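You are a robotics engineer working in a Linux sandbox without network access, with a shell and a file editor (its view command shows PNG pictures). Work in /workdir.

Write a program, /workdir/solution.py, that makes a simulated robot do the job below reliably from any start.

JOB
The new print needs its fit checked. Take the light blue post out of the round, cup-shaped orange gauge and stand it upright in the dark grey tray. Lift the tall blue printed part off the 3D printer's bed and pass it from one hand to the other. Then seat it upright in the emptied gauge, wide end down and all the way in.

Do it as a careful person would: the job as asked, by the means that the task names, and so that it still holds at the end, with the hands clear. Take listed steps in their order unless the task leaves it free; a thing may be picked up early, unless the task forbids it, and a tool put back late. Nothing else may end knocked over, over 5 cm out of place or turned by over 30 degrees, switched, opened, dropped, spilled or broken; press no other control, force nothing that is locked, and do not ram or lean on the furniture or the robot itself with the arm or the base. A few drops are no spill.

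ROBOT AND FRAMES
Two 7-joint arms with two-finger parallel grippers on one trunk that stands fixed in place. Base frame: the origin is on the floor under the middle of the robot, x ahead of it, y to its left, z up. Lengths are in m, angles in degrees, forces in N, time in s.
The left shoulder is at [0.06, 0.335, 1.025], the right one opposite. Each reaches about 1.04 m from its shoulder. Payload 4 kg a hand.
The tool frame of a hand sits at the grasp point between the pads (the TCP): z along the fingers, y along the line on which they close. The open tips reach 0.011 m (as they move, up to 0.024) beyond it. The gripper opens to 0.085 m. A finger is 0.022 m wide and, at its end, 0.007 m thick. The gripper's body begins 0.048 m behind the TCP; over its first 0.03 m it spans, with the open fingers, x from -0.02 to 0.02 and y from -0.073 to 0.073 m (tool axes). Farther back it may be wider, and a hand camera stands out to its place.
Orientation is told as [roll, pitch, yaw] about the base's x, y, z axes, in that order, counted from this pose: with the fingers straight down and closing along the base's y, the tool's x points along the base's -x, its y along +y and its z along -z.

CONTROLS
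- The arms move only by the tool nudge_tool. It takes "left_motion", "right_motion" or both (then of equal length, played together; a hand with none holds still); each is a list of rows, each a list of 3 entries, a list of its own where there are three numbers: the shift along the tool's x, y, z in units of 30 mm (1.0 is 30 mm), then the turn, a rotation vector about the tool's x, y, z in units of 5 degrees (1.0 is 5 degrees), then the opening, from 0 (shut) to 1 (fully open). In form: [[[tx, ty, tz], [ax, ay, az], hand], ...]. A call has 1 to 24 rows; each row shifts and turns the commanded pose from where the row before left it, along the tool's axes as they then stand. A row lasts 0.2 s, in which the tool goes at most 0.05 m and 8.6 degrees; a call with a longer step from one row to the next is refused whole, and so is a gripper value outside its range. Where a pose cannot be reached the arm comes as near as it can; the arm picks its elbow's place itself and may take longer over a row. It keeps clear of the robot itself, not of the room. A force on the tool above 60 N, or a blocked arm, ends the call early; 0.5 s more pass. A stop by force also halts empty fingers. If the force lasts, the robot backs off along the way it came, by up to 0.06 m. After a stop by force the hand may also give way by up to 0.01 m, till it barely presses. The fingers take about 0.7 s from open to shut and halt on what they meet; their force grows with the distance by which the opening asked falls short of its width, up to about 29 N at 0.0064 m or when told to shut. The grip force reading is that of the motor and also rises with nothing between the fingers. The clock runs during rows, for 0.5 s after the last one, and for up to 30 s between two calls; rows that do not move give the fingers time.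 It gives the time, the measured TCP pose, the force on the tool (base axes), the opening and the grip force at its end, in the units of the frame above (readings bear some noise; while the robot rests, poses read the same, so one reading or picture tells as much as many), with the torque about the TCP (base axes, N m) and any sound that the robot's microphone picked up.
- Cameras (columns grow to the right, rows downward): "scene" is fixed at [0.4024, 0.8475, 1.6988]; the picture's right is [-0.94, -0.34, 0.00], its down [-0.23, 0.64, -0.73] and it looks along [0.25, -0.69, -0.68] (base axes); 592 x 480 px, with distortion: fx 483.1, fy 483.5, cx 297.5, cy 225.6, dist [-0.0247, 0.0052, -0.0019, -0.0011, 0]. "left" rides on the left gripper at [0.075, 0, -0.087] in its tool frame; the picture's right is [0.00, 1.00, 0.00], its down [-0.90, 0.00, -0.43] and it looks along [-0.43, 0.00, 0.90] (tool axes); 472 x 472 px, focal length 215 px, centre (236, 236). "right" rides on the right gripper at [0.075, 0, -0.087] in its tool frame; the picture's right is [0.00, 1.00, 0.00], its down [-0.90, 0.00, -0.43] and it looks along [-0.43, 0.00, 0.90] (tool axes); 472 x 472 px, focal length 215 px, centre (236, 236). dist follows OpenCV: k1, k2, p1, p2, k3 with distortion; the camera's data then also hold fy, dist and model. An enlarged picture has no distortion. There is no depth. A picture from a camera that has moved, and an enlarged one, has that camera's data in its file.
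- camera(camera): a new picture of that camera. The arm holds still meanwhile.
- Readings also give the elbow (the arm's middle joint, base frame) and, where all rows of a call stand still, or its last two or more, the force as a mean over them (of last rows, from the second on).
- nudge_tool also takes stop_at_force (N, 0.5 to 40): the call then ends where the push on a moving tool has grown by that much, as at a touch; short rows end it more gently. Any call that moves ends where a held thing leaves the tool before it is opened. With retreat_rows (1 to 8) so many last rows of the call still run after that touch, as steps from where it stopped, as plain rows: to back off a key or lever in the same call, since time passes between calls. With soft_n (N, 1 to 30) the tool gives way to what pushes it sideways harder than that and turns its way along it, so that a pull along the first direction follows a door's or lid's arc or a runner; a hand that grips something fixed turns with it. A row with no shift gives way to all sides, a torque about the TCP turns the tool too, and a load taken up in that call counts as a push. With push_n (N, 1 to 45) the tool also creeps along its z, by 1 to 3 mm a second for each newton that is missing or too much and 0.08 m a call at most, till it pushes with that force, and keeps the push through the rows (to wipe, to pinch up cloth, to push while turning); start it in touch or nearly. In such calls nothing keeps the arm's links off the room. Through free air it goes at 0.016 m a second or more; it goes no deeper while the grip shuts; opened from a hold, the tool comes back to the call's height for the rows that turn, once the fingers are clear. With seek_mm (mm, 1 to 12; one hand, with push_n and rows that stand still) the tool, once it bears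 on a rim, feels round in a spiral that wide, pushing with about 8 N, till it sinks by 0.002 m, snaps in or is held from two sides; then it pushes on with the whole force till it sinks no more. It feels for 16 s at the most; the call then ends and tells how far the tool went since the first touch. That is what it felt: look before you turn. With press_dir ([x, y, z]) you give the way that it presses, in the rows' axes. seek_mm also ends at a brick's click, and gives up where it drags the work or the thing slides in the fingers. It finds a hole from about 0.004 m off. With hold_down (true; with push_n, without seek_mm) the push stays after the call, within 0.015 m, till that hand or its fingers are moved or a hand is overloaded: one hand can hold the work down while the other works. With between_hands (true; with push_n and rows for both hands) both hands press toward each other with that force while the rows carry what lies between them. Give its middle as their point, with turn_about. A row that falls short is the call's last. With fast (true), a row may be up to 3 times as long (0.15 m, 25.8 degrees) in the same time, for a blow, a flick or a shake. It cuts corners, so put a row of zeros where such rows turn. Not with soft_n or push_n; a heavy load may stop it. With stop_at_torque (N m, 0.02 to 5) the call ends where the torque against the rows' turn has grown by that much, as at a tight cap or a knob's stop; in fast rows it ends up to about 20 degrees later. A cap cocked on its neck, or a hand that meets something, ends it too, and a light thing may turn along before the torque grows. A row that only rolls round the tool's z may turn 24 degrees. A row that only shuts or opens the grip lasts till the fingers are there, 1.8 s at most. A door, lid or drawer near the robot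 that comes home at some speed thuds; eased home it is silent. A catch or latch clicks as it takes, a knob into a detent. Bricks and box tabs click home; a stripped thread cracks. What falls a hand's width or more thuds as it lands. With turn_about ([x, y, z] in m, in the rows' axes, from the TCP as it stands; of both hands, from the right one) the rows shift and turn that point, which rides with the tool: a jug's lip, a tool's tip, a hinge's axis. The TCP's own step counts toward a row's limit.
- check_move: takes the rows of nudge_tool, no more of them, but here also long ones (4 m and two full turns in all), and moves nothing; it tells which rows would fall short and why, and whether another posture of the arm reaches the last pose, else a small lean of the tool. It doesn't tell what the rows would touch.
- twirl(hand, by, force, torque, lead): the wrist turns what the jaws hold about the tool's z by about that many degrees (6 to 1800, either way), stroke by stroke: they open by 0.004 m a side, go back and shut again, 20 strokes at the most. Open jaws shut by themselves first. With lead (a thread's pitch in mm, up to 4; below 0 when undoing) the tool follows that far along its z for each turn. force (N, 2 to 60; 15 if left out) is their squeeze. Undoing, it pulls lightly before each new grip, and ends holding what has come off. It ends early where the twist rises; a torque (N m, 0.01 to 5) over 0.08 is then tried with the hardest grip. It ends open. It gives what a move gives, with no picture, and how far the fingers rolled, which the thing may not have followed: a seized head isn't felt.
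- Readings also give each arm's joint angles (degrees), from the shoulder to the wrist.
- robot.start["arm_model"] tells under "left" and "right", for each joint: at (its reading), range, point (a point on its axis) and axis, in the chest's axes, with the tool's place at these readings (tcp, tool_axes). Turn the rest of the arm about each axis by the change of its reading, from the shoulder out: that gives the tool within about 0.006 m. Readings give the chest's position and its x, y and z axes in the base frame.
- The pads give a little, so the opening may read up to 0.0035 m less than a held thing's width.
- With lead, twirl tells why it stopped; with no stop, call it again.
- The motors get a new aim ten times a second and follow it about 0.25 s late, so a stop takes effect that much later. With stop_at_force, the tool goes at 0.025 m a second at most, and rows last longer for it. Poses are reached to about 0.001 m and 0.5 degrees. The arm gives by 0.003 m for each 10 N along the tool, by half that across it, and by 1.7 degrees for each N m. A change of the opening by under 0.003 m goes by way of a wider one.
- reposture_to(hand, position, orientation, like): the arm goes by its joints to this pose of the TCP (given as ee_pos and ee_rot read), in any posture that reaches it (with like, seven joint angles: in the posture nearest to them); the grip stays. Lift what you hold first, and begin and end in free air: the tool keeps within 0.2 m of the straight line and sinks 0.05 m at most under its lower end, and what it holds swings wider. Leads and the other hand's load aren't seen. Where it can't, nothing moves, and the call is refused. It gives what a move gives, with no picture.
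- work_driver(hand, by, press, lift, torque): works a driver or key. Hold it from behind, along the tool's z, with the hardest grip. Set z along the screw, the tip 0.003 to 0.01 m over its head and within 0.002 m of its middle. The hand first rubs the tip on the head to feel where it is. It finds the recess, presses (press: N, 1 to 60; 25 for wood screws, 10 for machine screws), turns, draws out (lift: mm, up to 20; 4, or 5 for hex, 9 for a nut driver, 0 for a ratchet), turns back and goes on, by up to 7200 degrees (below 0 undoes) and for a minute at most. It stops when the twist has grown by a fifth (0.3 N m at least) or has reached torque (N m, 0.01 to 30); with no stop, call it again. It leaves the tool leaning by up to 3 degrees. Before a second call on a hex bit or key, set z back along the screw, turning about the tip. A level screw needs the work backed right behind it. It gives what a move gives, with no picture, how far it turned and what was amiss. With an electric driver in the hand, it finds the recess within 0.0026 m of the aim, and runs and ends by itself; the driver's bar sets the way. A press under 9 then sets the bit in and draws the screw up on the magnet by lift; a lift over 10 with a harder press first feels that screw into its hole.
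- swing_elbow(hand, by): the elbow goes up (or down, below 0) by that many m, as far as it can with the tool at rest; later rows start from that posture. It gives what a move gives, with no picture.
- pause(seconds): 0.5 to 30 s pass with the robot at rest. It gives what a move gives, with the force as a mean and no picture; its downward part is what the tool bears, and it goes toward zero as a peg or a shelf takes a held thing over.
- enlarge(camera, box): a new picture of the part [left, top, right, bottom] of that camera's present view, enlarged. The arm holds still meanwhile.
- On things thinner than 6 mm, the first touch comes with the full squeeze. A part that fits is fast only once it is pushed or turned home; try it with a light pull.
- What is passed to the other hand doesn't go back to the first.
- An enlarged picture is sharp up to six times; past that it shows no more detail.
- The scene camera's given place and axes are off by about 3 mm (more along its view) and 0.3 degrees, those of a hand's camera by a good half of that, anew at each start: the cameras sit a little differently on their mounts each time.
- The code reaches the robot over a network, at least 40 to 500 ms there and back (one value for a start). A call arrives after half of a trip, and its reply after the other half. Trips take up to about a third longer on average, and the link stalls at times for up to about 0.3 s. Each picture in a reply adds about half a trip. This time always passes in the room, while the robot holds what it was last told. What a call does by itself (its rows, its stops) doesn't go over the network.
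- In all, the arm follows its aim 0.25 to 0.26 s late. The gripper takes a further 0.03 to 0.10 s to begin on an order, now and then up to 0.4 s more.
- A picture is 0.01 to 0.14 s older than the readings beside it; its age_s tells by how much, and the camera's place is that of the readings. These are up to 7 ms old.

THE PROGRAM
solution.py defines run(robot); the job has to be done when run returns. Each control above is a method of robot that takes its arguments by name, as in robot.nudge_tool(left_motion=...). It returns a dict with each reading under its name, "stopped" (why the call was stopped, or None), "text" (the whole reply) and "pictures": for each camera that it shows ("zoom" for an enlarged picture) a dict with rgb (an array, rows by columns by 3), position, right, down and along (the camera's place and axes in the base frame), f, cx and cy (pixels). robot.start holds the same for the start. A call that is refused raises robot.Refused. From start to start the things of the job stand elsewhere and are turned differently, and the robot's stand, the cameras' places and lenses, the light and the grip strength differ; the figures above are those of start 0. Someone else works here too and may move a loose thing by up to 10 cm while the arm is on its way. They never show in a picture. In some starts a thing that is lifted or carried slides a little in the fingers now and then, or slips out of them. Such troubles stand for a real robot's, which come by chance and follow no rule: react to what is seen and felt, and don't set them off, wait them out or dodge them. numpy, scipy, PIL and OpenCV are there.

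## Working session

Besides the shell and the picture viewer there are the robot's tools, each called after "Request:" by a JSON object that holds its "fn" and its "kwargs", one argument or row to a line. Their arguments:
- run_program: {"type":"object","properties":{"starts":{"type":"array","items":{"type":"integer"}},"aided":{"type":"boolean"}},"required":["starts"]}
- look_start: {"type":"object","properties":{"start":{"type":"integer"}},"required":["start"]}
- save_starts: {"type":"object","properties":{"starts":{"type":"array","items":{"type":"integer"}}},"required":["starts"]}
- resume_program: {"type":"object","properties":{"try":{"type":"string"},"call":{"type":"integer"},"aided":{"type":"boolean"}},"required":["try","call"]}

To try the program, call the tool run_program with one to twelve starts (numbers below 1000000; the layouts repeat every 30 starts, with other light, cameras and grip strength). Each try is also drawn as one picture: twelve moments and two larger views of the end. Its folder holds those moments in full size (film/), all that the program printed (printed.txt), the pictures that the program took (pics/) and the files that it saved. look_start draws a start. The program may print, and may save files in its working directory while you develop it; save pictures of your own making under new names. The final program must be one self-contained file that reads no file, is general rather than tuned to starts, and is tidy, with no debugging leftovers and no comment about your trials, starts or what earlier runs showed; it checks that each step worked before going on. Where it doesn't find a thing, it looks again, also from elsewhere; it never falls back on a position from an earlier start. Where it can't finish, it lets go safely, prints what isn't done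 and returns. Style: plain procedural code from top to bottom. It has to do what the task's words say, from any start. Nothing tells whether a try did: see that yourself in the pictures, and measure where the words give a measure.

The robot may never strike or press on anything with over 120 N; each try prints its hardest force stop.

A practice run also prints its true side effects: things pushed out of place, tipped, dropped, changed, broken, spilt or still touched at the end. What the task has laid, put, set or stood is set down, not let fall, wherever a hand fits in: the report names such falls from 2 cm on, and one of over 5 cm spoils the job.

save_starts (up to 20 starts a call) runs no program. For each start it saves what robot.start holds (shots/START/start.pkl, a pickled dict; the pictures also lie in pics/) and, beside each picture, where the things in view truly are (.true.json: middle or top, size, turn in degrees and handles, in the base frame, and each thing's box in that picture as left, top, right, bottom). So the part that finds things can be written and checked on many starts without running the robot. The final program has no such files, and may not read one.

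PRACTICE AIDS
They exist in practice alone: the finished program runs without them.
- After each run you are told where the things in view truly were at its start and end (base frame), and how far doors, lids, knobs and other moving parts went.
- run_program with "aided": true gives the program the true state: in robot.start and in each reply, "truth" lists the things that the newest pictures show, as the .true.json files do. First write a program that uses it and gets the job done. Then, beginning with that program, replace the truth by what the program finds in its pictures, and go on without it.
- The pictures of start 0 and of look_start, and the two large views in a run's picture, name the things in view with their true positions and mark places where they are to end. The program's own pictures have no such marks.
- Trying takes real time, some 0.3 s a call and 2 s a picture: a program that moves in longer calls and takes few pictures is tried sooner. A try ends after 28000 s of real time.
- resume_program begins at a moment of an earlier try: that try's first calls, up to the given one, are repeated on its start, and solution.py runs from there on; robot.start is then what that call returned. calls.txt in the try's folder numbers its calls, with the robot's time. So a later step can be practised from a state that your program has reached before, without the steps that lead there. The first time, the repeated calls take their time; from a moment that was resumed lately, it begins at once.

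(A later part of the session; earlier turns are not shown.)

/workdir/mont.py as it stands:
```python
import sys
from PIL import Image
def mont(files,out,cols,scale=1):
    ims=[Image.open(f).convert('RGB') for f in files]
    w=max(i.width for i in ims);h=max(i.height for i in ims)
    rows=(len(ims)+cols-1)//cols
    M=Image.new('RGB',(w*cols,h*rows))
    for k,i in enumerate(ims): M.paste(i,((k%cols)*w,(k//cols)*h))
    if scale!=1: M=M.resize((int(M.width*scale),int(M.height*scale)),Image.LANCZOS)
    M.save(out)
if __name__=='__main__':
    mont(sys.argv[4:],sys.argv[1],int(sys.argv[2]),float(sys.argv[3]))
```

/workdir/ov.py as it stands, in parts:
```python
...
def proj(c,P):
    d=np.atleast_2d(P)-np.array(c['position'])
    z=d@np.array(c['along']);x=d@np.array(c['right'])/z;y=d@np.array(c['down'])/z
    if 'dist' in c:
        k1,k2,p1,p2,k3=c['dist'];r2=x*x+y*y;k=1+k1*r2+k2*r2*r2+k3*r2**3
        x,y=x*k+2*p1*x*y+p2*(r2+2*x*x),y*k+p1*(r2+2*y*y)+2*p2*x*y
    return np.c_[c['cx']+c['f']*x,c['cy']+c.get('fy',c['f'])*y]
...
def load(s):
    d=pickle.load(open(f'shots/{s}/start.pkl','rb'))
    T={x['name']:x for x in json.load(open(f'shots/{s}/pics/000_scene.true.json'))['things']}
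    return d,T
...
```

Request:
{"fn": "run_program", "kwargs": {
  "starts": [6,7,8,9,10,11,12,13,14,15,16,17],
  "aided": true
}}

```text
start 6: the program ran to its end; ended at 83 s after 55 calls; force stops 0; side effects: none; picture: runs/008_start6/film.png
truly, at the start (base frame, m): light blue printed post middle [0.72, 0.269, 0.975], turned 45.0 degrees; finished parts tray middle [0.803, 0.445, 0.914], turned -92.0 degrees; blue printed part middle [0.917, 0.021, 1.058], turned 45.0 degrees; orange flange gauge middle [0.721, 0.269, 0.915], turned 45.0 degrees; rubber stamp middle [0.3, -0.378, 0.939], turned 45.0 degrees; laptop middle [0.598, -0.26, 0.91], turned 45.0 degrees; near touch panel middle [0.294, 0.579, 0.919], turned 49.0 degrees
truly, at the end (base frame, m): light blue printed post middle [0.804, 0.444, 0.973], turned 69.0 degrees; finished parts tray middle [0.803, 0.445, 0.914], turned -92.0 degrees; blue printed part middle [0.718, 0.271, 0.975], turned 14.0 degrees; orange flange gauge middle [0.718, 0.271, 0.915], turned 44.0 degrees; print bed middle [0.92, 0.021, 0.98], slid to 0.0 (shut 0.0, open 0.17); gantry cable chain middle [1.028, 0.1, 1.077], slid to 0.0 (shut 0.0, open 0.085); bed cable chain middle [1.0, 0.045, 0.93], slid to 0.0 (shut 0.0, open 0.085); print head middle [0.998, 0.012, 1.224], slid to 0.0 (shut 0.0, open 0.11)
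truly, parts that move: print bed slides from 0 (shut) to 170 (open) mm: 0 at the start, 0 to 0 on the way, 0 at the end; gantry cable chain slides from 0 (shut) to 85 (open) mm: 0 at the start, 0 to 0 on the way, 0 at the end; bed cable chain slides from 0 (shut) to 85 (open) mm: 0 at the start, 0 to 0 on the way, 0 at the end; print head slides from 0 (shut) to 110 (open) mm: 0 at the start, 0 to 0 on the way, 0 at the end; left airtight box clip turns from 0 (shut) to 95 (open) degrees: 0 at the start, 0 to 0 on the way, 0 at the end; printer gantry slides from 0 (shut) to 168 (open) mm: 0 at the start, 0 to 0.1 on the way, 0.1 at the end; head cable chain slides from 0 (shut) to 55 (open) mm: 0 at the start, 0 to 0 on the way, 0 at the end
........................................................................................................................................................... END

start 7: the program ran to its end; ended at 9 s after 9 calls; force stops 0; side effects: none; picture: runs/008_start7/film.png
truly, at the start (base frame, m): light blue printed post middle [0.605, 0.322, 0.975], turned 45.0 degrees; finished parts tray middle [0.537, 0.539, 0.914], turned -137.0 degrees; blue printed part middle [0.917, 0.091, 1.058], turned 45.0 degrees; orange flange gauge middle [0.605, 0.322, 0.915], turned 45.0 degrees; laptop middle [0.598, -0.189, 0.91], turned 45.0 degrees; near touch panel middle [0.294, 0.65, 0.919], turned 49.0 degrees; rubber stamp middle [0.3, -0.308, 0.939], turned 45.0 degrees; near touch panel stop button middle [0.314, 0.774, 0.951], slid to -0.0 (shut 0.0, open 0.005); laptop lid middle [0.751, -0.343, 1.026], turned to 128.1 degrees (shut 0.0, open 135.0)
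truly, at the end (base frame, m): light blue printed post middle [0.605, 0.322, 0.975], turned 45.0 degrees; finished parts tray middle [0.537, 0.539, 0.914], turned -137.0 degrees; blue printed part middle [0.917, 0.091, 1.058], turned 45.0 degrees; orange flange gauge middle [0.605, 0.322, 0.915], turned 45.0 degrees; laptop middle [0.598, -0.189, 0.91], turned 45.0 degrees; near touch panel middle [0.294, 0.65, 0.919], turned 49.0 degrees; rubber stamp middle [0.3, -0.308, 0.939], turned 45.0 degrees; near touch panel stop button middle [0.314, 0.774, 0.951], slid to -0.0 (shut 0.0, open 0.005); laptop lid middle [0.751, -0.343, 1.026], turned to 128.1 degrees (shut 0.0, open 135.0)
truly, parts that move: near touch panel stop button slides from 0 (shut) to 5 (open) mm: -0 at the start, -0 to -0 on the way, -0 at the end; laptop lid turns from 0 (shut) to 135 (open) degrees: 128.1 at the start, 128.1 to 128.1 on the way, 128.1 at the end
el [ 0.503 -0.307 -0.081]
[7]           orange flange gauge [0.605, 0.322, 0.915] 0 rel [ 0.191 -0.076 -0.224]
[7]       err [-0.1907  0.0764  0.0878]
[9] LOST

start 8: the program ran to its end; ended at 66 s after 55 calls; force stops 0; side effects: none; picture: runs/008_start8/film.png
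truly, at the start (base frame, m): light blue printed post middle [0.631, 0.136, 0.975], turned 45.0 degrees; finished parts tray middle [0.745, 0.371, 0.914], turned 112.0 degrees; blue printed part middle [0.988, -0.05, 1.058], turned 45.0 degrees; orange flange gauge middle [0.631, 0.136, 0.915], turned 45.0 degrees; rubber stamp middle [0.371, -0.449, 0.939], turned 45.0 degrees; near touch panel middle [0.365, 0.508, 0.919], turned 49.0 degrees
truly, at the end (base frame, m): light blue printed post middle [0.748, 0.37, 0.973], turned 77.0 degrees; finished parts tray middle [0.745, 0.371, 0.914], turned 112.0 degrees; blue printed part middle [0.63, 0.138, 0.975], turned 9.0 degrees; orange flange gauge middle [0.63, 0.138, 0.915], turned 45.0 degrees; left airtight box clip middle [0.812, 0.574, 0.961], turned to 0.0 degrees (shut 0.0, open 95.0); laptop middle [0.668, -0.331, 0.91], turned 45.0 degrees
truly, parts that move: left airtight box clip turns from 0 (shut) to 95 (open) degrees: 0 at the start, 0 to 0 on the way, 0 at the end; print bed slides from 0 (shut) to 170 (open) mm: 0 at the start, 0 to 0 on the way, 0 at the end; gantry cable chain slides from 0 (shut) to 85 (open) mm: 0 at the start, 0 to 0 on the way, 0 at the end; print head slides from 0 (shut) to 110 (open) mm: 0 at the start, 0 to 0 on the way, 0 at the end; printer gantry slides from 0 (shut) to 168 (open) mm: 0 at the start, 0 to 0.1 on the way, 0.1 at the end; head cable chain slides from 0 (shut) to 55 (open) mm: 0 at the start, 0 to 0 on the way, 0 at the end
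........................................................................................................................................................... END

start 9: the program ran to its end; ended at 66 s after 55 calls; force stops 0; side effects: none; picture: runs/008_start9/film.png
truly, at the start (base frame, m): light blue printed post middle [0.631, 0.277, 0.975], turned 45.0 degrees; finished parts tray middle [0.852, 0.491, 0.914], turned -85.0 degrees; blue printed part middle [0.952, 0.056, 1.058], turned 45.0 degrees; orange flange gauge middle [0.631, 0.277, 0.915], turned 45.0 degrees; rubber stamp middle [0.336, -0.343, 0.939], turned 45.0 degrees; laptop middle [0.633, -0.225, 0.91], turned 45.0 degrees
truly, at the end (base frame, m): light blue printed post middle [0.852, 0.491, 0.973], turned 72.0 degrees; finished parts tray middle [0.852, 0.491, 0.914], turned -85.0 degrees; blue printed part middle [0.625, 0.281, 0.975], turned 17.0 degrees; orange flange gauge middle [0.625, 0.281, 0.915], turned 45.0 degrees; print bed middle [0.955, 0.056, 0.98], slid to 0.0 (shut 0.0, open 0.17)
truly, parts that move: print bed slides from 0 (shut) to 170 (open) mm: 0 at the start, 0 to 0 on the way, 0 at the end; left airtight box clip turns from 0 (shut) to 95 (open) degrees: 0 at the start, 0 to 0 on the way, 0 at the end; gantry cable chain slides from 0 (shut) to 85 (open) mm: 0 at the start, 0 to 0 on the way, 0 at the end; print head slides from 0 (shut) to 110 (open) mm: 0 at the start, 0 to 0 on the way, 0 at the end; printer gantry slides from 0 (shut) to 168 (open) mm: 0 at the start, 0 to 0.1 on the way, 0.1 at the end; bed cable chain slides from 0 (shut) to 85 (open) mm: 0 at the start, 0 to 0 on the way, 0 at the end; head cable chain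 slides from 0 (shut) to 55 (open) mm: 0 at the start, 0 to 0 on the way, 0 at the end
........................................................................................................................................................... END

start 10: the program ran to its end; ended at 77 s after 55 calls; force stops 0; side effects: none; picture: runs/008_start10/film.png
truly, at the start (base frame, m): light blue printed post middle [0.64, 0.286, 0.975], turned 45.0 degrees; finished parts tray middle [0.738, 0.45, 0.914], turned 54.0 degrees; blue printed part middle [0.917, 0.021, 1.058], turned 45.0 degrees; orange flange gauge middle [0.64, 0.286, 0.915], turned 45.0 degrees; near touch panel middle [0.294, 0.579, 0.919], turned 49.0 degrees; laptop middle [0.598, -0.26, 0.91], turned 45.0 degrees
truly, at the end (base frame, m): light blue printed post middle [0.738, 0.45, 0.973], turned 70.0 degrees; finished parts tray middle [0.738, 0.45, 0.914], turned 54.0 degrees; blue printed part middle [0.635, 0.29, 0.975], turned 17.0 degrees; orange flange gauge middle [0.636, 0.29, 0.915], turned 45.0 degrees; print bed middle [0.92, 0.021, 0.98], slid to 0.0 (shut 0.0, open 0.17)
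truly, parts that move: near touch panel stop button slides from 0 (shut) to 5 (open) mm: -0 at the start, -0 to -0 on the way, -0 at the end; print bed slides from 0 (shut) to 170 (open) mm: 0 at the start, 0 to 0 on the way, 0 at the end; bed cable chain slides from 0 (shut) to 85 (open) mm: 0 at the start, 0 to 0 on the way, 0 at the end; gantry cable chain slides from 0 (shut) to 85 (open) mm: 0 at the start, 0 to 0 on the way, 0 at the end; left airtight box clip turns from 0 (shut) to 95 (open) degrees: 0 at the start, 0 to 0 on the way, 0 at the end; print head slides from 0 (shut) to 110 (open) mm: 0 at the start, 0 to 0 on the way, 0 at the end; printer gantry slides from 0 (shut) to 168 (open) mm: 0 at the start, 0 to 0.1 on the way, 0.1 at the end; head cable chain slides from 0 (shut) to 55 (open) mm: 0 at the start, 0 to 0 on the way, 0 at the end
........................................................................................................................................................... END

start 11: the program ran to its end; ended at 71 s after 55 calls; force stops 0; side effects: none; picture: runs/008_start11/film.png
truly, at the start (base frame, m): light blue printed post middle [0.621, 0.267, 0.975], turned 45.0 degrees; finished parts tray middle [0.729, 0.408, 0.914], turned -179.0 degrees; blue printed part middle [0.917, 0.021, 1.058], turned 45.0 degrees; orange flange gauge middle [0.621, 0.267, 0.915], turned 45.0 degrees; laptop middle [0.598, -0.26, 0.91], turned 45.0 degrees; near touch panel middle [0.294, 0.579, 0.919], turned 49.0 degrees
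truly, at the end (base frame, m): light blue printed post middle [0.729, 0.407, 0.973], turned 68.0 degrees; finished parts tray middle [0.729, 0.408, 0.914], turned -179.0 degrees; blue printed part middle [0.616, 0.273, 0.975], turned 25.0 degrees; orange flange gauge middle [0.616, 0.273, 0.915], turned 45.0 degrees; print bed middle [0.92, 0.021, 0.98], slid to 0.0 (shut 0.0, open 0.17)
truly, parts that move: near touch panel stop button slides from 0 (shut) to 5 (open) mm: -0 at the start, -0 to -0 on the way, -0 at the end; print bed slides from 0 (shut) to 170 (open) mm: 0 at the start, 0 to 0 on the way, 0 at the end; bed cable chain slides from 0 (shut) to 85 (open) mm: 0 at the start, 0 to 0 on the way, 0 at the end; gantry cable chain slides from 0 (shut) to 85 (open) mm: 0 at the start, 0 to 0 on the way, 0 at the end; left airtight box clip turns from 0 (shut) to 95 (open) degrees: 0 at the start, 0 to 0 on the way, 0 at the end; print head slides from 0 (shut) to 110 (open) mm: 0 at the start, 0 to 0 on the way, 0 at the end; printer gantry slides from 0 (shut) to 168 (open) mm: 0 at the start, 0 to 0.1 on the way, 0.1 at the end; head cable chain slides from 0 (shut) to 55 (open) mm: 0 at the start, 0 to 0 on the way, 0 at the end
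........................................................................................................................................................... END

start 12: the program ran to its end; ended at 75 s after 55 calls; force stops 0; side effects: none; picture: runs/008_start12/film.png
truly, at the start (base frame, m): light blue printed post middle [0.625, 0.272, 0.975], turned 45.0 degrees; finished parts tray middle [0.839, 0.424, 0.914], turned 45.0 degrees; blue printed part middle [0.952, 0.056, 1.058], turned 45.0 degrees; orange flange gauge middle [0.625, 0.271, 0.915], turned 45.0 degrees; rubber stamp middle [0.336, -0.343, 0.939], turned 45.0 degrees
truly, at the end (base frame, m): light blue printed post middle [0.839, 0.423, 0.973], turned 67.0 degrees; finished parts tray middle [0.839, 0.424, 0.914], turned 45.0 degrees; blue printed part middle [0.621, 0.274, 0.975], turned 20.0 degrees; orange flange gauge middle [0.621, 0.274, 0.915], turned 45.0 degrees; print bed middle [0.955, 0.056, 0.98], slid to 0.0 (shut 0.0, open 0.17); left airtight box clip middle [0.807, 0.709, 0.961], turned to 0.0 degrees (shut 0.0, open 95.0); laptop middle [0.633, -0.225, 0.91], turned 45.0 degrees
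truly, parts that move: print bed slides from 0 (shut) to 170 (open) mm: 0 at the start, 0 to 0 on the way, 0 at the end; gantry cable chain slides from 0 (shut) to 85 (open) mm: 0 at the start, 0 to 0 on the way, 0 at the end; bed cable chain slides from 0 (shut) to 85 (open) mm: 0 at the start, 0 to 0 on the way, 0 at the end; left airtight box clip turns from 0 (shut) to 95 (open) degrees: 0 at the start, 0 to 0 on the way, 0 at the end; print head slides from 0 (shut) to 110 (open) mm: 0 at the start, 0 to 0 on the way, 0 at the end; printer gantry slides from 0 (shut) to 168 (open) mm: 0 at the start, 0 to 0.1 on the way, 0.1 at the end; head cable chain slides from 0 (shut) to 55 (open) mm: 0 at the start, 0 to 0 on the way, 0 at the end
........................................................................................................................................................... END

start 13: the program ran to its end; ended at 15 s after 12 calls; force stops 0; side effects: none; picture: runs/008_start13/film.png
truly, at the start (base frame, m): light blue printed post middle [0.634, 0.281, 0.975], turned 45.0 degrees; finished parts tray middle [0.886, 0.537, 0.914], turned -51.0 degrees; blue printed part middle [0.952, 0.056, 1.058], turned 45.0 degrees; orange flange gauge middle [0.634, 0.281, 0.915], turned 45.0 degrees; rubber stamp middle [0.336, -0.343, 0.939], turned 45.0 degrees; laptop middle [0.633, -0.225, 0.91], turned 45.0 degrees; near touch panel middle [0.329, 0.615, 0.919], turned 49.0 degrees
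truly, at the end (base frame, m): light blue printed post middle [0.738, 0.361, 0.969], turned 78.0 degrees; finished parts tray middle [0.886, 0.537, 0.914], turned -51.0 degrees; blue printed part middle [0.952, 0.056, 1.058], turned 45.0 degrees; orange flange gauge middle [0.634, 0.281, 0.915], turned 45.0 degrees; left airtight box clip middle [0.816, 0.719, 0.961], turned to 0.0 degrees (shut 0.0, open 95.0); filament printer plug middle [1.129, 0.455, 0.985], turned 45.0 degrees; lid middle [0.878, 0.793, 0.961], turned 50.0 degrees; airtight box middle [0.878, 0.793, 0.931], turned 50.0 degrees; filament printer cord middle [1.16, 0.364, 0.912]; rubber stamp middle [0.336, -0.343, 0.939], turned 45.0 degrees; gantry cable chain middle [1.063, 0.135, 1.077], slid to 0.0 (shut 0.0, open 0.085); laptop middle [0.633, -0.225, 0.91], turned 45.0 degrees; print bed middle [0.955, 0.056, 0.98], slid to 0.0 (shut 0.0, open 0.17)
truly, parts that move: print bed slides from 0 (shut) to 170 (open) mm: 0 at the start, 0 to 0 on the way, 0 at the end; left airtight box clip turns from 0 (shut) to 95 (open) degrees: 0 at the start, 0 to 0 on the way, 0 at the end; gantry cable chain slides from 0 (shut) to 85 (open) mm: 0 at the start, 0 to 0 on the way, 0 at the end
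[ 0.128 -0.418 -0.001]
[10]           orange flange gauge [0.634, 0.281, 0.915] 0 rel [-0.19  -0.193 -0.144]
[10]       err [-0.0621 -0.0626 -0.0031]
[12] LOST

start 14: the program ran to its end; ended at 62 s after 46 calls; force stops 0; side effects: none; picture: runs/008_start14/film.png
truly, at the start (base frame, m): light blue printed post middle [0.613, 0.259, 0.975], turned 45.0 degrees; finished parts tray middle [0.885, 0.551, 0.914], turned 34.0 degrees; blue printed part middle [0.917, 0.021, 1.058], turned 45.0 degrees; orange flange gauge middle [0.613, 0.259, 0.915], turned 45.0 degrees; near touch panel middle [0.294, 0.579, 0.919], turned 49.0 degrees; laptop middle [0.598, -0.26, 0.91], turned 45.0 degrees
truly, at the end (base frame, m): light blue printed post middle [0.885, 0.55, 0.973], turned 76.0 degrees; finished parts tray middle [0.885, 0.551, 0.914], turned 34.0 degrees; blue printed part middle [0.793, 0.133, 0.924], turned 50.0 degrees; orange flange gauge middle [0.613, 0.259, 0.915], turned 45.0 degrees; print bed middle [0.92, 0.021, 0.98], slid to -0.0 (shut 0.0, open 0.17); gantry cable chain middle [1.028, 0.1, 1.077], slid to 0.0 (shut 0.0, open 0.085)
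truly, parts that move: print bed slides from 0 (shut) to 170 (open) mm: 0 at the start, 0 to 0 on the way, -0 at the end; bed cable chain slides from 0 (shut) to 85 (open) mm: 0 at the start, 0 to 0 on the way, -0 at the end; gantry cable chain slides from 0 (shut) to 85 (open) mm: 0 at the start, 0 to 0 on the way, 0 at the end; left airtight box clip turns from 0 (shut) to 95 (open) degrees: 0 at the start, 0 to 0 on the way, 0 at the end; right airtight box clip turns from 0 (shut) to 95 (open) degrees: 0 at the start, 0 to 0 on the way, 0 at the end; print head slides from 0 (shut) to 110 (open) mm: 0 at the start, 0 to 0 on the way, 0 at the end; printer gantry slides from 0 (shut) to 168 (open) mm: 0 at the start, 0 to 0.1 on the way, 0.1 at the end; head cable chain slides from 0 (shut) to 55 (open) mm: 0 at the start, 0 to 0 on the way, 0 at the end
[ 0.18  -0.124 -0.148]
[43]           orange flange gauge [0.613, 0.259, 0.915] 0 rel [-0.001  0.002 -0.157]
[43]       err [ 0.0005 -0.0015  0.0262]
[46] LOST

start 15: the program ran to its end; ended at 75 s after 55 calls; force stops 0; side effects: none; picture: runs/008_start15/film.png
truly, at the start (base frame, m): light blue printed post middle [0.522, 0.24, 0.975], turned 45.0 degrees; finished parts tray middle [0.554, 0.447, 0.914], turned -137.0 degrees; blue printed part middle [0.882, 0.056, 1.058], turned 45.0 degrees; orange flange gauge middle [0.523, 0.24, 0.915], turned 45.0 degrees; laptop middle [0.562, -0.225, 0.91], turned 45.0 degrees
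truly, at the end (base frame, m): light blue printed post middle [0.555, 0.446, 0.973], turned 79.0 degrees; finished parts tray middle [0.554, 0.447, 0.914], turned -137.0 degrees; blue printed part middle [0.517, 0.243, 0.975], turned 26.0 degrees; orange flange gauge middle [0.517, 0.243, 0.915], turned 45.0 degrees; left airtight box clip middle [0.704, 0.678, 0.961], turned to 0.0 degrees (shut 0.0, open 95.0); laptop middle [0.562, -0.225, 0.91], turned 45.0 degrees
truly, parts that move: print bed slides from 0 (shut) to 170 (open) mm: 0 at the start, 0 to 0 on the way, 0 at the end; left airtight box clip turns from 0 (shut) to 95 (open) degrees: 0 at the start, 0 to 0 on the way, 0 at the end; gantry cable chain slides from 0 (shut) to 85 (open) mm: 0 at the start, 0 to 0 on the way, 0 at the end; print head slides from 0 (shut) to 110 (open) mm: 0 at the start, 0 to 0 on the way, 0 at the end; printer gantry slides from 0 (shut) to 168 (open) mm: 0 at the start, 0 to 0.1 on the way, 0.1 at the end; bed cable chain slides from 0 (shut) to 85 (open) mm: 0 at the start, 0 to 0 on the way, 0 at the end; head cable chain slides from 0 (shut) to 55 (open) mm: 0 at the start, 0 to 0 on the way, 0 at the end
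........................................................................................................................................................... END

start 16: the program ran to its end; ended at 73 s after 55 calls; force stops 0; side effects: none; picture: runs/008_start16/film.png
truly, at the start (base frame, m): light blue printed post middle [0.534, 0.252, 0.975], turned 45.0 degrees; finished parts tray middle [0.797, 0.49, 0.914], turned 122.0 degrees; blue printed part middle [0.882, 0.056, 1.058], turned 45.0 degrees; orange flange gauge middle [0.535, 0.252, 0.915], turned 45.0 degrees; laptop middle [0.562, -0.225, 0.91], turned 45.0 degrees; near touch panel middle [0.259, 0.615, 0.919], turned 49.0 degrees; rubber stamp middle [0.265, -0.343, 0.939], turned 45.0 degrees
truly, at the end (base frame, m): light blue printed post middle [0.797, 0.49, 0.973], turned 77.0 degrees; finished parts tray middle [0.797, 0.49, 0.914], turned 122.0 degrees; blue printed part middle [0.528, 0.255, 0.975], turned 22.0 degrees; orange flange gauge middle [0.528, 0.255, 0.915], turned 45.0 degrees; left airtight box clip middle [0.716, 0.69, 0.961], turned to 0.0 degrees (shut 0.0, open 95.0); laptop middle [0.562, -0.225, 0.91], turned 45.0 degrees
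truly, parts that move: print bed slides from 0 (shut) to 170 (open) mm: 0 at the start, 0 to 0 on the way, 0 at the end; left airtight box clip turns from 0 (shut) to 95 (open) degrees: 0 at the start, 0 to 0 on the way, 0 at the end; gantry cable chain slides from 0 (shut) to 85 (open) mm: 0 at the start, 0 to 0 on the way, 0 at the end; bed cable chain slides from 0 (shut) to 85 (open) mm: 0 at the start, 0 to 0 on the way, 0 at the end; print head slides from 0 (shut) to 110 (open) mm: 0 at the start, 0 to 0 on the way, 0 at the end; printer gantry slides from 0 (shut) to 168 (open) mm: 0 at the start, 0 to 0.1 on the way, 0.1 at the end; head cable chain slides from 0 (shut) to 55 (open) mm: 0 at the start, 0 to 0 on the way, 0 at the end
........................................................................................................................................................... END

start 17: the program ran to its end; ended at 88 s after 55 calls; force stops 0; side effects: none; picture: runs/008_start17/film.png
truly, at the start (base frame, m): light blue printed post middle [0.594, 0.24, 0.975], turned 45.0 degrees; finished parts tray middle [0.681, 0.544, 0.914], turned 175.0 degrees; blue printed part middle [0.917, 0.021, 1.058], turned 45.0 degrees; orange flange gauge middle [0.594, 0.24, 0.915], turned 45.0 degrees; near touch panel middle [0.294, 0.579, 0.919], turned 49.0 degrees; laptop middle [0.598, -0.26, 0.91], turned 45.0 degrees; rubber stamp middle [0.3, -0.378, 0.939], turned 45.0 degrees
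truly, at the end (base frame, m): light blue printed post middle [0.683, 0.543, 0.973], turned 80.0 degrees; finished parts tray middle [0.681, 0.544, 0.914], turned 175.0 degrees; blue printed part middle [0.59, 0.244, 0.975], turned 20.0 degrees; orange flange gauge middle [0.59, 0.244, 0.915], turned 45.0 degrees; print bed middle [0.92, 0.021, 0.98], slid to 0.0 (shut 0.0, open 0.17); left airtight box clip middle [0.775, 0.678, 0.961], turned to 0.0 degrees (shut 0.0, open 95.0)
truly, parts that move: print bed slides from 0 (shut) to 170 (open) mm: 0 at the start, 0 to 0 on the way, 0 at the end; left airtight box clip turns from 0 (shut) to 95 (open) degrees: 0 at the start, 0 to 0 on the way, 0 at the end; near touch panel stop button slides from 0 (shut) to 5 (open) mm: -0 at the start, -0 to -0 on the way, -0 at the end; right airtight box clip turns from 0 (shut) to 95 (open) degrees: 0 at the start, 0 to 0 on the way, 0 at the end; gantry cable chain slides from 0 (shut) to 85 (open) mm: 0 at the start, 0 to 0 on the way, 0 at the end; print head slides from 0 (shut) to 110 (open) mm: 0 at the start, 0 to 0 on the way, 0 at the end; printer gantry slides from 0 (shut) to 168 (open) mm: 0 at the start, 0 to 0.1 on the way, 0.1 at the end; bed cable chain slides from 0 (shut) to 85 (open) mm: 0 at the start, 0 to 0 on the way, 0 at the end
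........................................................................................................................................................... END
```

```bash
cd /workdir; python3 events.py $(ls -dv runs/008_*)
```

```text
runs/008_start6 56
    52 fingers      t 80.1 part moved [0.717 0.271 0.998] -> [0.718 0.271 0.975] tilt 0 yaw 14.0 was held right
    end {'post': ([0.804, 0.444, 0.973], 0), 'part': ([0.718, 0.271, 0.975], 0)}
runs/008_start7 10
    1 pre post     ['left hand out of reach, approached as far as the arm can: row 3 (row 3: joint 7 at its end (1 is at the shoulder); short by 0.003 m and 7.0 degrees)']
    4 at post      ['left hand out of reach, approached as far as the arm can: row 7 (row 7: joint 6, 7 at its end (1 is at the shoulder); short by 0.005 m and 4.0 degrees']
    7 lift post    ['left hand out of reach, approached as far as the arm can: row 1 (row 1: joint 6, 7 at its end (1 is at the shoulder); short by 0.01 m and 4.0 degrees)']
    end {'post': ([0.605, 0.322, 0.975], 0), 'part': ([0.917, 0.091, 1.058], 0)}
runs/008_start8 56
    end {'post': ([0.748, 0.37, 0.973], 0), 'part': ([0.63, 0.138, 0.975], 0)}
runs/008_start9 56
    end {'post': ([0.852, 0.491, 0.973], 0), 'part': ([0.625, 0.281, 0.975], 0)}
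runs/008_start10 56
    10 over tray    t 15.4 post slid in left [-0. -1. -5.] tilt 0 open 0.0313
    end {'post': ([0.738, 0.45, 0.973], 0), 'part': ([0.635, 0.29, 0.975], 0)}
runs/008_start11 56
    25 lift part    t 34.3 part slid in left [ -2.   1. -13.] tilt 0 open 0.0309
    end {'post': ([0.729, 0.407, 0.973], 0), 'part': ([0.616, 0.273, 0.975], 0)}
runs/008_start12 56
    7 lift post    t 12.3 post slid in left [  0.  -0. -13.] tilt 0 open 0.0313
    end {'post': ([0.839, 0.423, 0.973], 0), 'part': ([0.621, 0.274, 0.975], 0)}
runs/008_start13 13
    7 lift post    t 11.5 post slid in left [ -2.   2. -26.] tilt 2 open 0.031
    10 over tray    t 14.8 post moved [0.632 0.282 1.02 ] -> [0.738 0.361 0.969] tilt 0 yaw 78.0 was held left
    end {'post': ([0.738, 0.361, 0.969], 0), 'part': ([0.952, 0.056, 1.058], 0)}
runs/008_start14 47
    25 lift part    t 37.1 part slid in left [ -1.  -0. -15.] tilt 0 open 0.0306
    43 over gauge   ['heard: thud']
    43 over gauge   t 61.2 part moved [0.741 0.199 1.077] -> [0.793 0.133 0.924] tilt 97 yaw 50.0 was held right
    end {'post': ([0.885, 0.55, 0.973], 0), 'part': ([0.793, 0.133, 0.924], 97)}
runs/008_start15 56
    end {'post': ([0.555, 0.446, 0.973], 0), 'part': ([0.517, 0.243, 0.975], 0)}
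runs/008_start16 56
    end {'post': ([0.797, 0.49, 0.973], 0), 'part': ([0.528, 0.255, 0.975], 0)}
runs/008_start17 56
    43 over gauge   t 70.3 part slid in right [-0. -1. -6.] tilt 0 open 0.0311
    end {'post': ([0.683, 0.543, 0.973], 0), 'part': ([0.59, 0.244, 0.975], 0)}
```

```bash
cd /workdir; grep -E '^\[(7|10)\]' runs/008_start13/out.txt | cut -c1-330; grep -E '^\[(39|42|43)\]' runs/008_start14/out.txt | cut -c1-330;  grep -E '^\[(1)\]' runs/008_start7/out.txt | cut -c1-330|head -2; python3 -c "
import pickle
for s in range(40):
    d=pickle.load(open(f'shots/{s}/start.pkl','rb'));print(s,d['left_joint angles'],d['right_joint angles'])
"; python3 mont.py v/a.png 3 1 $(ls runs/008_start14/pics/*.png | tail -6)
```

```text
[7] lift post      t=11.5 left [0.634, 0.2802, 1.0513] [0.2, 54.8, 145.0] F[-0.4, 0.3, -0.8] T[-0.02, -0.01, 0.0] o=0.031 g=28.9 q=[115.7, -33.2, 111.2, 111.4, -25.5, 14.0, 69.3] stop=None
[7]           light blue printed post [0.632, 0.282, 1.02] 2 rel [-0.002  0.002 -0.031]
[7]           finished parts tray [0.886, 0.537, 0.914] 0 rel [ 0.252  0.257 -0.137]
[7]           blue printed part [0.952, 0.056, 1.058] 0 rel [ 0.318 -0.224  0.007]
[7]           orange flange gauge [0.634, 0.281, 0.915] 0 rel [ 0.     0.001 -0.136]
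[7]       err [ 0.     -0.0008  0.0003]
[10] over tray      t=14.8 left [0.8239, 0.4744, 1.0589] [0.3, 54.8, 166.5] F[-0.4, 0.0, -0.1] T[-0.05, -0.07, -0.02] o=0.0002 g=22.6 q=[137.8, -42.8, 144.7, 73.5, -18.9, 24.2, 52.6] stop=stopped in row 11 (left hand): the held thing left the tool; the commanded pose is now the measured one
[10]       TEXT ['stopped in row 11 (left hand): the held thing left the tool; the commanded pose is now the measured one']
[10]           light blue printed post [0.738, 0.361, 0.969] 0 rel [-0.086 -0.113 -0.09 ]
[10]           finished parts tray [0.886, 0.537, 0.914] 0 rel [ 0.062  0.063 -0.145]
[10]           blue printed part [0.952, 0.056, 1.058] 0 rel [ 0.128 -0.418 -0.001]
[10]           orange flange gauge [0.634, 0.281, 0.915] 0 rel [-0.19  -0.193 -0.144]
[10]       err [-0.0621 -0.0626 -0.0031]
[39] left back      t=58.2 left [0.6296, 0.3581, 1.2374] [0.6, 79.9, 125.8] F[0.8, -0.4, -0.4] T[0.02, 0.01, 0.03] o=0.0851 g=0.1 q=[-73.6, 57.8, -92.3, 82.7, -11.7, 46.0, 71.5] stop=None
[39]           light blue printed post [0.885, 0.55, 0.973] 0 rel [ 0.255  0.192 -0.264]
[39]           finished parts tray [0.885, 0.551, 0.914] 0 rel [ 0.255  0.193 -0.323]
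[39]           blue printed part [0.741, 0.199, 1.077] 1 rel [ 0.111 -0.159 -0.16 ]
[39]           orange flange gauge [0.613, 0.259, 0.915] 0 rel [-0.017 -0.099 -0.322]
[39]       err [ 0.0014 -0.0004  0.0004]
[43] over gauge     t=61.2 right [0.6135, 0.2575, 1.0722] [0.5, 78.2, -132.2] F[0.3, -0.2, -2.6] T[0.08, -0.06, 0.03] o=0.0 g=31.2 q=[9.7, 69.9, -81.1, 90.6, -28.5, -49.1, 88.9] stop=stopped in row 6 (right hand): the held thing left the tool; the commanded pose is now the measured one
[43]       TEXT ['heard: thud', 'stopped in row 6 (right hand): the held thing left the tool; the commanded pose is now the measured one']
[43]           light blue printed post [0.885, 0.55, 0.973] 0 rel [ 0.271  0.293 -0.099]
[43]           finished parts tray [0.885, 0.551, 0.914] 0 rel [ 0.271  0.294 -0.158]
[43]           blue printed part [0.793, 0.133, 0.924] 97 rel [ 0.18  -0.124 -0.148]
[43]           orange flange gauge [0.613, 0.259, 0.915] 0 rel [-0.001  0.002 -0.157]
[43]       err [ 0.0005 -0.0015  0.0262]
[1] pre post       t=1.6 left [0.3546, 0.4133, 1.1939] [-1.3, 1.5, 12.4] F[0.3, -0.8, 0.1] T[0.01, 0.0, -0.01] o=0.085 g=0.1 q=[-16.2, 0.7, 1.0, 78.7, -1.2, 102.2, -175.4] stop=None
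[1]       TEXT ['left hand out of reach, approached as far as the arm can: row 3 (row 3: joint 7 at its end (1 is at the shoulder); short by 0.003 m and 7.0 degrees)']
0 [1.3, 3.5, -12.8, 76.9, 0.8, 99.7, 166.1] [38.8, 14.8, -2.1, 57.3, 0.6, 107.9, 139.4]
1 [106.1, -18.7, 71.1, 82.7, 18.1, 103.0, 148.2] [44.2, 21.5, -0.1, 44.7, 0.0, 113.8, 135.7]
2 [107.4, -18.7, 70.6, 76.4, 18.6, 109.0, 148.5] [35.2, 27.6, -1.7, 43.9, 0.8, 108.5, 143.6]
3 [82.6, -13.9, 59.7, 85.4, 12.3, 101.5, 158.8] [39.4, 12.8, -0.1, 65.7, 0.0, 101.5, 140.5]
4 [34.5, -3.2, 8.6, 75.9, 0.5, 107.2, 154.2] [34.0, 10.8, -3.5, 60.9, 0.7, 108.4, 142.7]
5 [106.6, -25.9, 62.3, 84.7, 23.8, 106.6, 140.3] [32.6, 26.9, -5.9, 45.1, 2.8, 108.0, 143.0]
6 [-10.1, 5.6, -27.9, 75.2, 2.6, 99.9, 162.7] [37.5, 11.2, -0.9, 67.8, 0.2, 101.1, 141.7]
7 [-15.6, -0.6, 0.2, 81.0, -0.2, 99.6, -164.1] [34.9, 27.3, -1.9, 44.3, 0.9, 108.4, 143.7]
8 [89.8, -9.7, 52.2, 76.7, 8.1, 109.1, 144.7] [33.8, 8.6, -2.9, 70.9, 0.4, 100.5, 143.5]
9 [70.0, -7.4, 38.2, 81.9, 4.7, 104.0, 149.1] [37.7, 15.4, -5.5, 62.3, 1.4, 102.3, 137.3]
10 [5.0, 3.7, -9.3, 76.6, 0.6, 99.7, 165.9] [44.4, 20.2, 0.5, 50.0, -0.2, 109.8, 136.0]
11 [-71.7, 17.0, -102.8, 80.9, 17.0, 102.3, 152.0] [35.1, 29.8, -6.0, 40.2, 3.2, 109.9, 140.7]
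12 [58.5, -5.7, 29.6, 77.9, 2.8, 106.8, 151.7] [44.7, 21.3, -0.2, 48.1, 0.1, 110.6, 135.1]
13 [124.1, -27.3, 71.9, 79.8, 27.2, 107.3, 134.4] [37.3, 15.8, -6.6, 61.8, 1.8, 102.4, 136.8]
14 [-71.6, 27.0, -116.0, 83.7, 25.3, 107.2, 140.9] [35.8, 30.8, -6.1, 38.7, 3.4, 110.6, 140.0]
15 [92.2, -13.0, 50.6, 78.5, 10.7, 109.6, 141.3] [36.5, 31.7, -6.3, 37.0, 3.6, 111.3, 139.4]
16 [62.3, -10.8, 47.8, 79.6, 8.4, 107.6, 167.5] [35.6, 28.0, -1.5, 43.2, 0.8, 108.8, 143.3]
17 [97.2, -19.9, 63.4, 85.0, 18.2, 103.5, 149.3] [39.4, 16.6, -3.0, 53.8, 1.0, 109.6, 138.1]
18 [104.5, -22.2, 63.9, 78.8, 21.2, 110.1, 145.2] [34.3, 28.8, -5.8, 42.0, 3.0, 109.2, 141.4]
19 [33.1, -1.6, 25.4, 75.1, 0.7, 106.3, 172.4] [39.4, 12.8, -0.1, 65.7, 0.0, 101.5, 140.5]
20 [4.0, 3.7, -10.4, 76.6, 0.7, 99.7, 165.8] [33.5, 8.0, -1.9, 67.6, 0.3, 104.4, 144.7]
21 [119.9, -25.2, 72.0, 80.6, 24.9, 106.0, 137.7] [39.3, 14.0, -1.6, 64.1, 0.3, 101.8, 139.3]
22 [109.4, -12.5, 64.4, 75.7, 11.9, 109.4, 138.5] [38.4, 14.7, -3.7, 63.1, 0.9, 102.1, 138.2]
23 [85.3, -5.8, 52.2, 78.2, 4.7, 105.3, 147.9] [36.7, 13.1, -4.1, 65.4, 1.0, 101.6, 139.5]
24 [61.8, -4.0, 32.7, 76.1, 2.2, 107.3, 151.6] [39.6, 13.1, -0.1, 65.3, 0.0, 101.6, 140.3]
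25 [29.2, -8.2, 7.7, 75.2, 1.2, 113.0, 158.9] [35.8, 28.2, -1.4, 42.8, 0.7, 109.0, 143.2]
26 [62.6, -11.6, 30.9, 76.1, 6.5, 113.7, 150.4] [42.6, 19.0, 1.6, 45.5, -0.6, 115.4, 138.6]
27 [33.6, -4.6, 8.1, 79.7, 0.7, 104.8, 154.7] [35.0, 29.7, -6.0, 40.4, 3.2, 109.9, 140.8]
28 [30.4, 1.0, 1.9, 71.2, 0.0, 107.7, 151.5] [35.6, 9.5, -1.5, 69.9, 0.2, 100.7, 142.9]
29 [6.8, 0.9, 19.2, 79.5, -0.3, 99.6, -167.6] [39.6, 14.1, -1.2, 64.0, 0.3, 101.9, 139.3]
30 [-44.4, 15.5, -79.3, 74.8, 15.5, 101.8, 148.8] [44.2, 21.0, 0.0, 46.5, 0.0, 112.5, 135.8]
31 [113.1, -34.8, 54.5, 86.1, 30.2, 112.7, 128.6] [39.0, 12.2, 0.0, 66.4, 0.0, 101.4, 141.0]
32 [66.9, -11.9, 33.6, 77.2, 7.1, 112.6, 148.9] [39.6, 13.0, 0.0, 65.4, 0.0, 101.6, 140.4]
33 [100.8, -14.1, 72.8, 82.5, 13.7, 101.4, 154.3] [40.4, 18.9, -4.7, 51.4, 1.7, 109.7, 135.8]
34 [-5.1, 5.3, -22.4, 75.2, 2.1, 99.9, 163.1] [36.3, 10.4, -1.6, 68.7, 0.3, 100.9, 142.2]
35 [97.8, -22.9, 60.4, 85.9, 20.5, 105.0, 146.1] [40.6, 12.9, 1.5, 65.5, -0.4, 101.5, 140.8]
36 [88.0, -7.3, 53.2, 74.8, 6.1, 109.3, 146.9] [39.6, 13.1, -0.1, 65.3, 0.0, 101.6, 140.3]
37 [-69.9, -10.5, -49.6, 76.6, -8.5, 110.0, -162.2] [46.4, 23.5, 1.3, 42.3, -0.6, 114.2, 134.5]
38 [89.0, -8.9, 52.4, 78.5, 7.3, 106.9, 145.2] [32.0, 7.7, -4.0, 72.0, 0.6, 100.3, 144.1]
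39 [4.4, 3.0, -8.9, 77.3, 0.5, 99.7, 166.8] [40.3, 18.7, -4.9, 52.6, 1.7, 108.7, 135.6]
```

View /workdir/v/a.png

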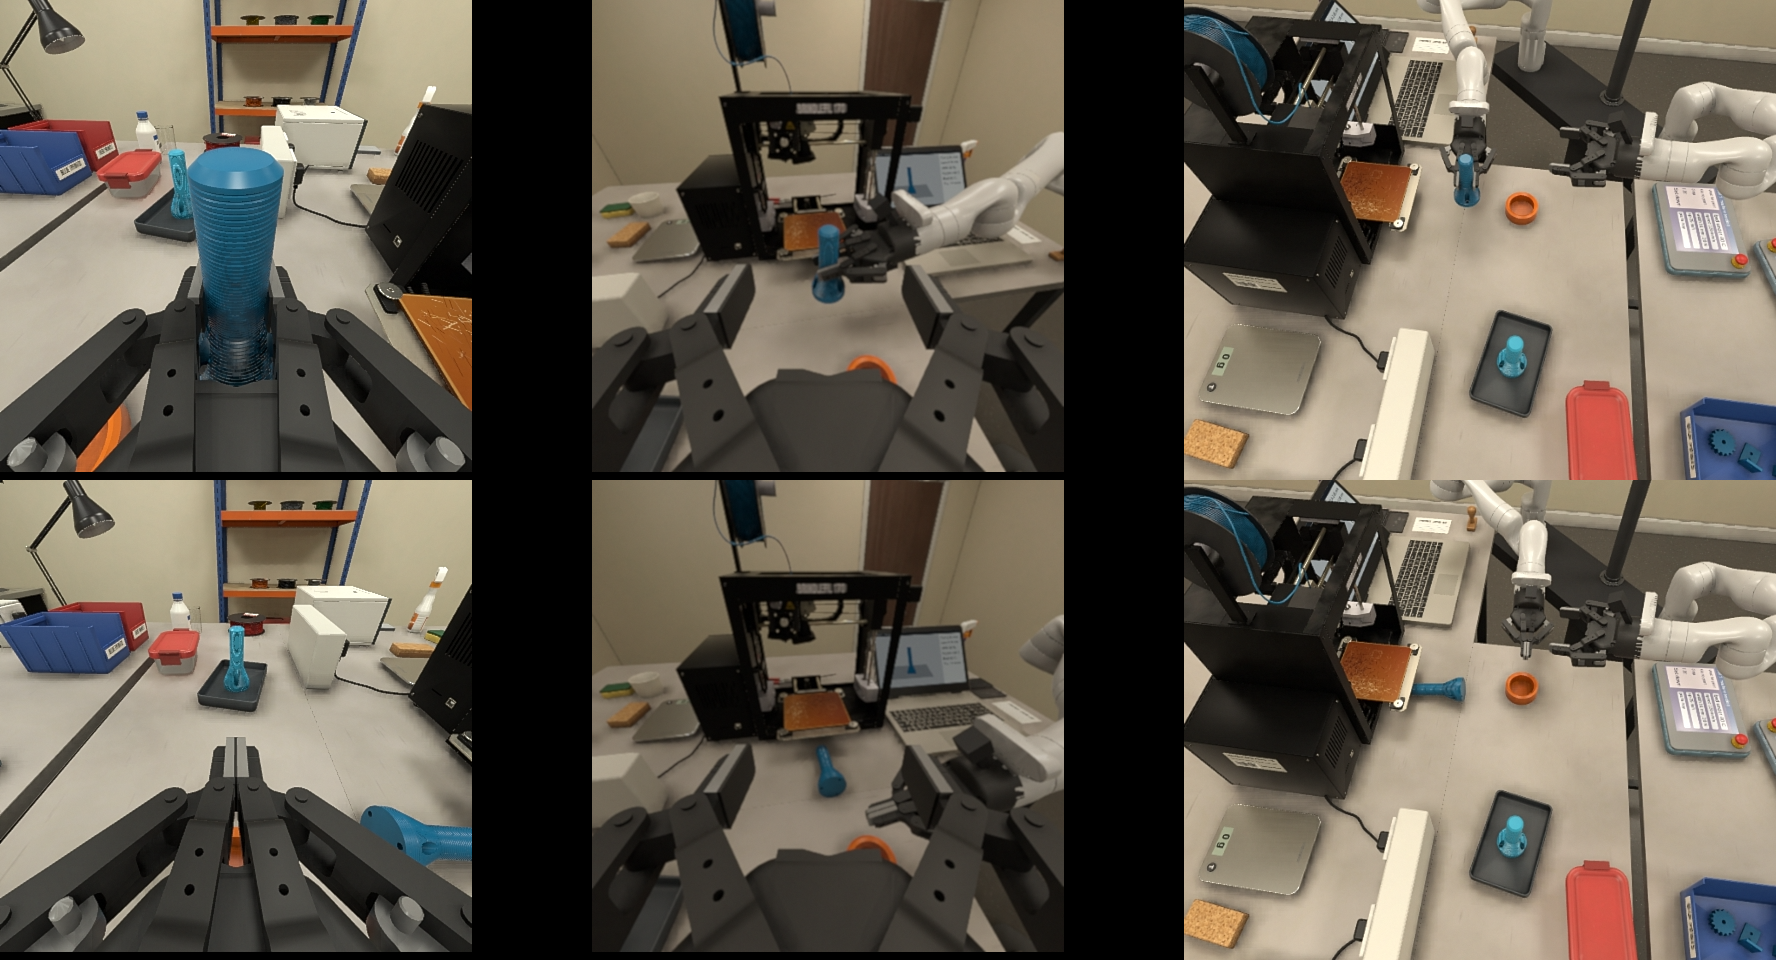

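```bash
cd /workdir; cat > colstat.py <<'E'
from ov import *
import colorsys
rows=[]
for s in range(40):
    d,T=load(s);c=d['pictures']['scene'];hsv=cv2.cvtColor(c['rgb'],cv2.COLOR_RGB2HSV)
    def at(P):
        q=proj(c,P).round().astype(int);q=q[(q[:,0]>0)&(q[:,0]<592)&(q[:,1]>0)&(q[:,1]<480)]
        return np.median(hsv[q[:,1],q[:,0]],0).astype(int).tolist()
    ax=np.linspace(-.02,.05,12)[:,None]*[0,0,1]
    g=np.array(T['orange flange gauge']['centre']);v=np.array(c['position'])-g;a=np.arctan2(v[1],v[0])+np.linspace(-.8,.8,12)
    t=np.array(T['finished parts tray']['centre']);b=np.linspace(0,6.28,20)
    print(s,'post',at(T['light blue printed post']['centre']+ax),'part',at(T['blue printed part']['centre']+ax),'gauge',at(g+.042*np.c_[np.cos(a),np.sin(a),0*a]),'tray',at(t+.025*np.c_[np.cos(b),np.sin(b),0*b]),'table',at(t+.15*np.c_[np.cos(b),np.sin(b),0*b]),c['rgb'].shape[:2],c['f'])
E
python3 colstat.py
```

```text
0 post [96, 152, 143] part [99, 159, 97] gauge [10, 201, 156] tray [20, 7, 101] table [15, 41, 212] (480, 592) 483.1
1 post [96, 162, 180] part [100, 164, 102] gauge [10, 196, 151] tray [110, 4, 117] table [15, 35, 230] (480, 592) 659.2
2 post [94, 150, 112] part [98, 169, 70] gauge [11, 199, 107] tray [21, 15, 84] table [16, 50, 176] (480, 592) 659.2
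3 post [94, 153, 113] part [98, 139, 84] gauge [11, 198, 147] tray [53, 10, 104] table [20, 40, 204] (480, 592) 659.2
4 post [97, 160, 210] part [101, 165, 137] gauge [10, 197, 193] tray [113, 8, 132] table [23, 20, 255] (480, 592) 534.4
5 post [97, 160, 132] part [100, 172, 57] gauge [11, 189, 127] tray [105, 10, 100] table [15, 27, 195] (480, 592) 447.8
6 post [95, 157, 138] part [98, 177, 73] gauge [11, 195, 137] tray [30, 9, 89] table [17, 45, 184] (480, 592) 459.8
7 post [93, 140, 122] part [97, 165, 69] gauge [10, 213, 133] tray [15, 38, 105] table [14, 69, 204] (480, 592) 659.2
8 post [96, 159, 129] part [99, 161, 64] gauge [10, 201, 143] tray [30, 3, 91] table [16, 42, 202] (480, 592) 577.1
9 post [96, 163, 125] part [99, 159, 83] gauge [10, 209, 128] tray [15, 11, 91] table [15, 46, 180] (480, 592) 460.2
10 post [95, 162, 148] part [98, 163, 69] gauge [11, 200, 147] tray [51, 8, 97] table [17, 44, 203] (480, 592) 659.2
11 post [96, 158, 106] part [98, 171, 52] gauge [10, 195, 98] tray [30, 8, 83] table [16, 41, 161] (480, 592) 659.2
12 post [94, 152, 168] part [98, 163, 116] gauge [11, 191, 165] tray [50, 12, 117] table [22, 40, 222] (480, 592) 476.6
13 post [96, 166, 132] part [99, 171, 82] gauge [11, 197, 122] tray [84, 12, 82] table [20, 32, 169] (480, 592) 446.3
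14 post [94, 154, 123] part [97, 172, 59] gauge [11, 196, 140] tray [26, 17, 98] table [18, 50, 197] (480, 592) 441.3
15 post [95, 161, 120] part [98, 159, 74] gauge [10, 202, 111] tray [17, 18, 89] table [15, 52, 185] (480, 592) 528.7
16 post [97, 166, 139] part [100, 181, 69] gauge [10, 195, 130] tray [100, 7, 89] table [16, 33, 180] (480, 592) 479.8
17 post [97, 155, 149] part [101, 154, 97] gauge [10, 200, 139] tray [107, 3, 97] table [14, 36, 197] (480, 592) 612.0
18 post [96, 165, 135] part [99, 162, 74] gauge [11, 205, 130] tray [60, 5, 93] table [17, 40, 195] (480, 592) 659.2
19 post [94, 160, 122] part [97, 175, 80] gauge [11, 211, 130] tray [38, 14, 87] table [19, 48, 189] (480, 592) 446.7
20 post [95, 155, 150] part [99, 160, 96] gauge [10, 197, 140] tray [15, 28, 110] table [14, 55, 212] (480, 592) 493.5
21 post [96, 159, 137] part [100, 167, 98] gauge [11, 195, 140] tray [90, 9, 102] table [18, 30, 203] (480, 592) 507.9
22 post [94, 159, 104] part [98, 168, 73] gauge [11, 206, 108] tray [36, 14, 87] table [19, 45, 163] (480, 592) 487.9
23 post [96, 160, 152] part [99, 154, 100] gauge [10, 200, 166] tray [15, 4, 114] table [14, 43, 228] (480, 592) 506.0
24 post [97, 170, 145] part [100, 179, 87] gauge [12, 200, 142] tray [94, 19, 91] table [23, 23, 163] (480, 592) 616.7
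25 post [95, 157, 134] part [99, 154, 79] gauge [10, 210, 139] tray [16, 17, 81] table [14, 55, 187] (480, 592) 444.6
26 post [97, 165, 161] part [100, 168, 88] gauge [11, 195, 152] tray [105, 17, 117] table [15, 22, 217] (480, 592) 638.3
27 post [96, 163, 133] part [100, 168, 80] gauge [10, 200, 142] tray [45, 3, 89] table [15, 36, 182] (480, 592) 461.3
28 post [97, 169, 153] part [100, 164, 77] gauge [11, 197, 133] tray [101, 15, 98] table [16, 24, 183] (480, 592) 659.2
29 post [94, 162, 149] part [98, 171, 83] gauge [11, 207, 145] tray [67, 12, 92] table [22, 40, 201] (480, 592) 501.2
30 post [95, 154, 154] part [99, 154, 95] gauge [10, 202, 149] tray [17, 16, 101] table [15, 50, 207] (480, 592) 468.4
31 post [96, 161, 130] part [100, 172, 98] gauge [10, 200, 135] tray [0, 3, 89] table [15, 42, 198] (480, 592) 497.7
32 post [95, 157, 153] part [99, 161, 91] gauge [11, 199, 176] tray [24, 10, 112] table [17, 42, 211] (480, 592) 659.2
33 post [97, 172, 109] part [100, 174, 80] gauge [11, 198, 108] tray [105, 17, 87] table [15, 26, 181] (480, 592) 476.9
34 post [94, 161, 112] part [98, 154, 72] gauge [11, 210, 113] tray [30, 12, 87] table [19, 48, 163] (480, 592) 487.8
35 post [95, 159, 156] part [99, 167, 103] gauge [11, 171, 138] tray [45, 8, 100] table [18, 40, 219] (480, 592) 430.1
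36 post [95, 159, 125] part [99, 166, 61] gauge [10, 201, 112] tray [18, 12, 102] table [15, 46, 190] (480, 592) 480.2
37 post [95, 161, 172] part [99, 163, 100] gauge [11, 193, 192] tray [78, 9, 114] table [21, 34, 225] (480, 592) 525.1
38 post [98, 176, 130] part [101, 178, 76] gauge [11, 196, 122] tray [107, 24, 85] table [11, 17, 161] (480, 592) 659.2
39 post [96, 149, 141] part [100, 152, 76] gauge [10, 198, 134] tray [12, 14, 95] table [13, 48, 194] (480, 592) 445.6
```

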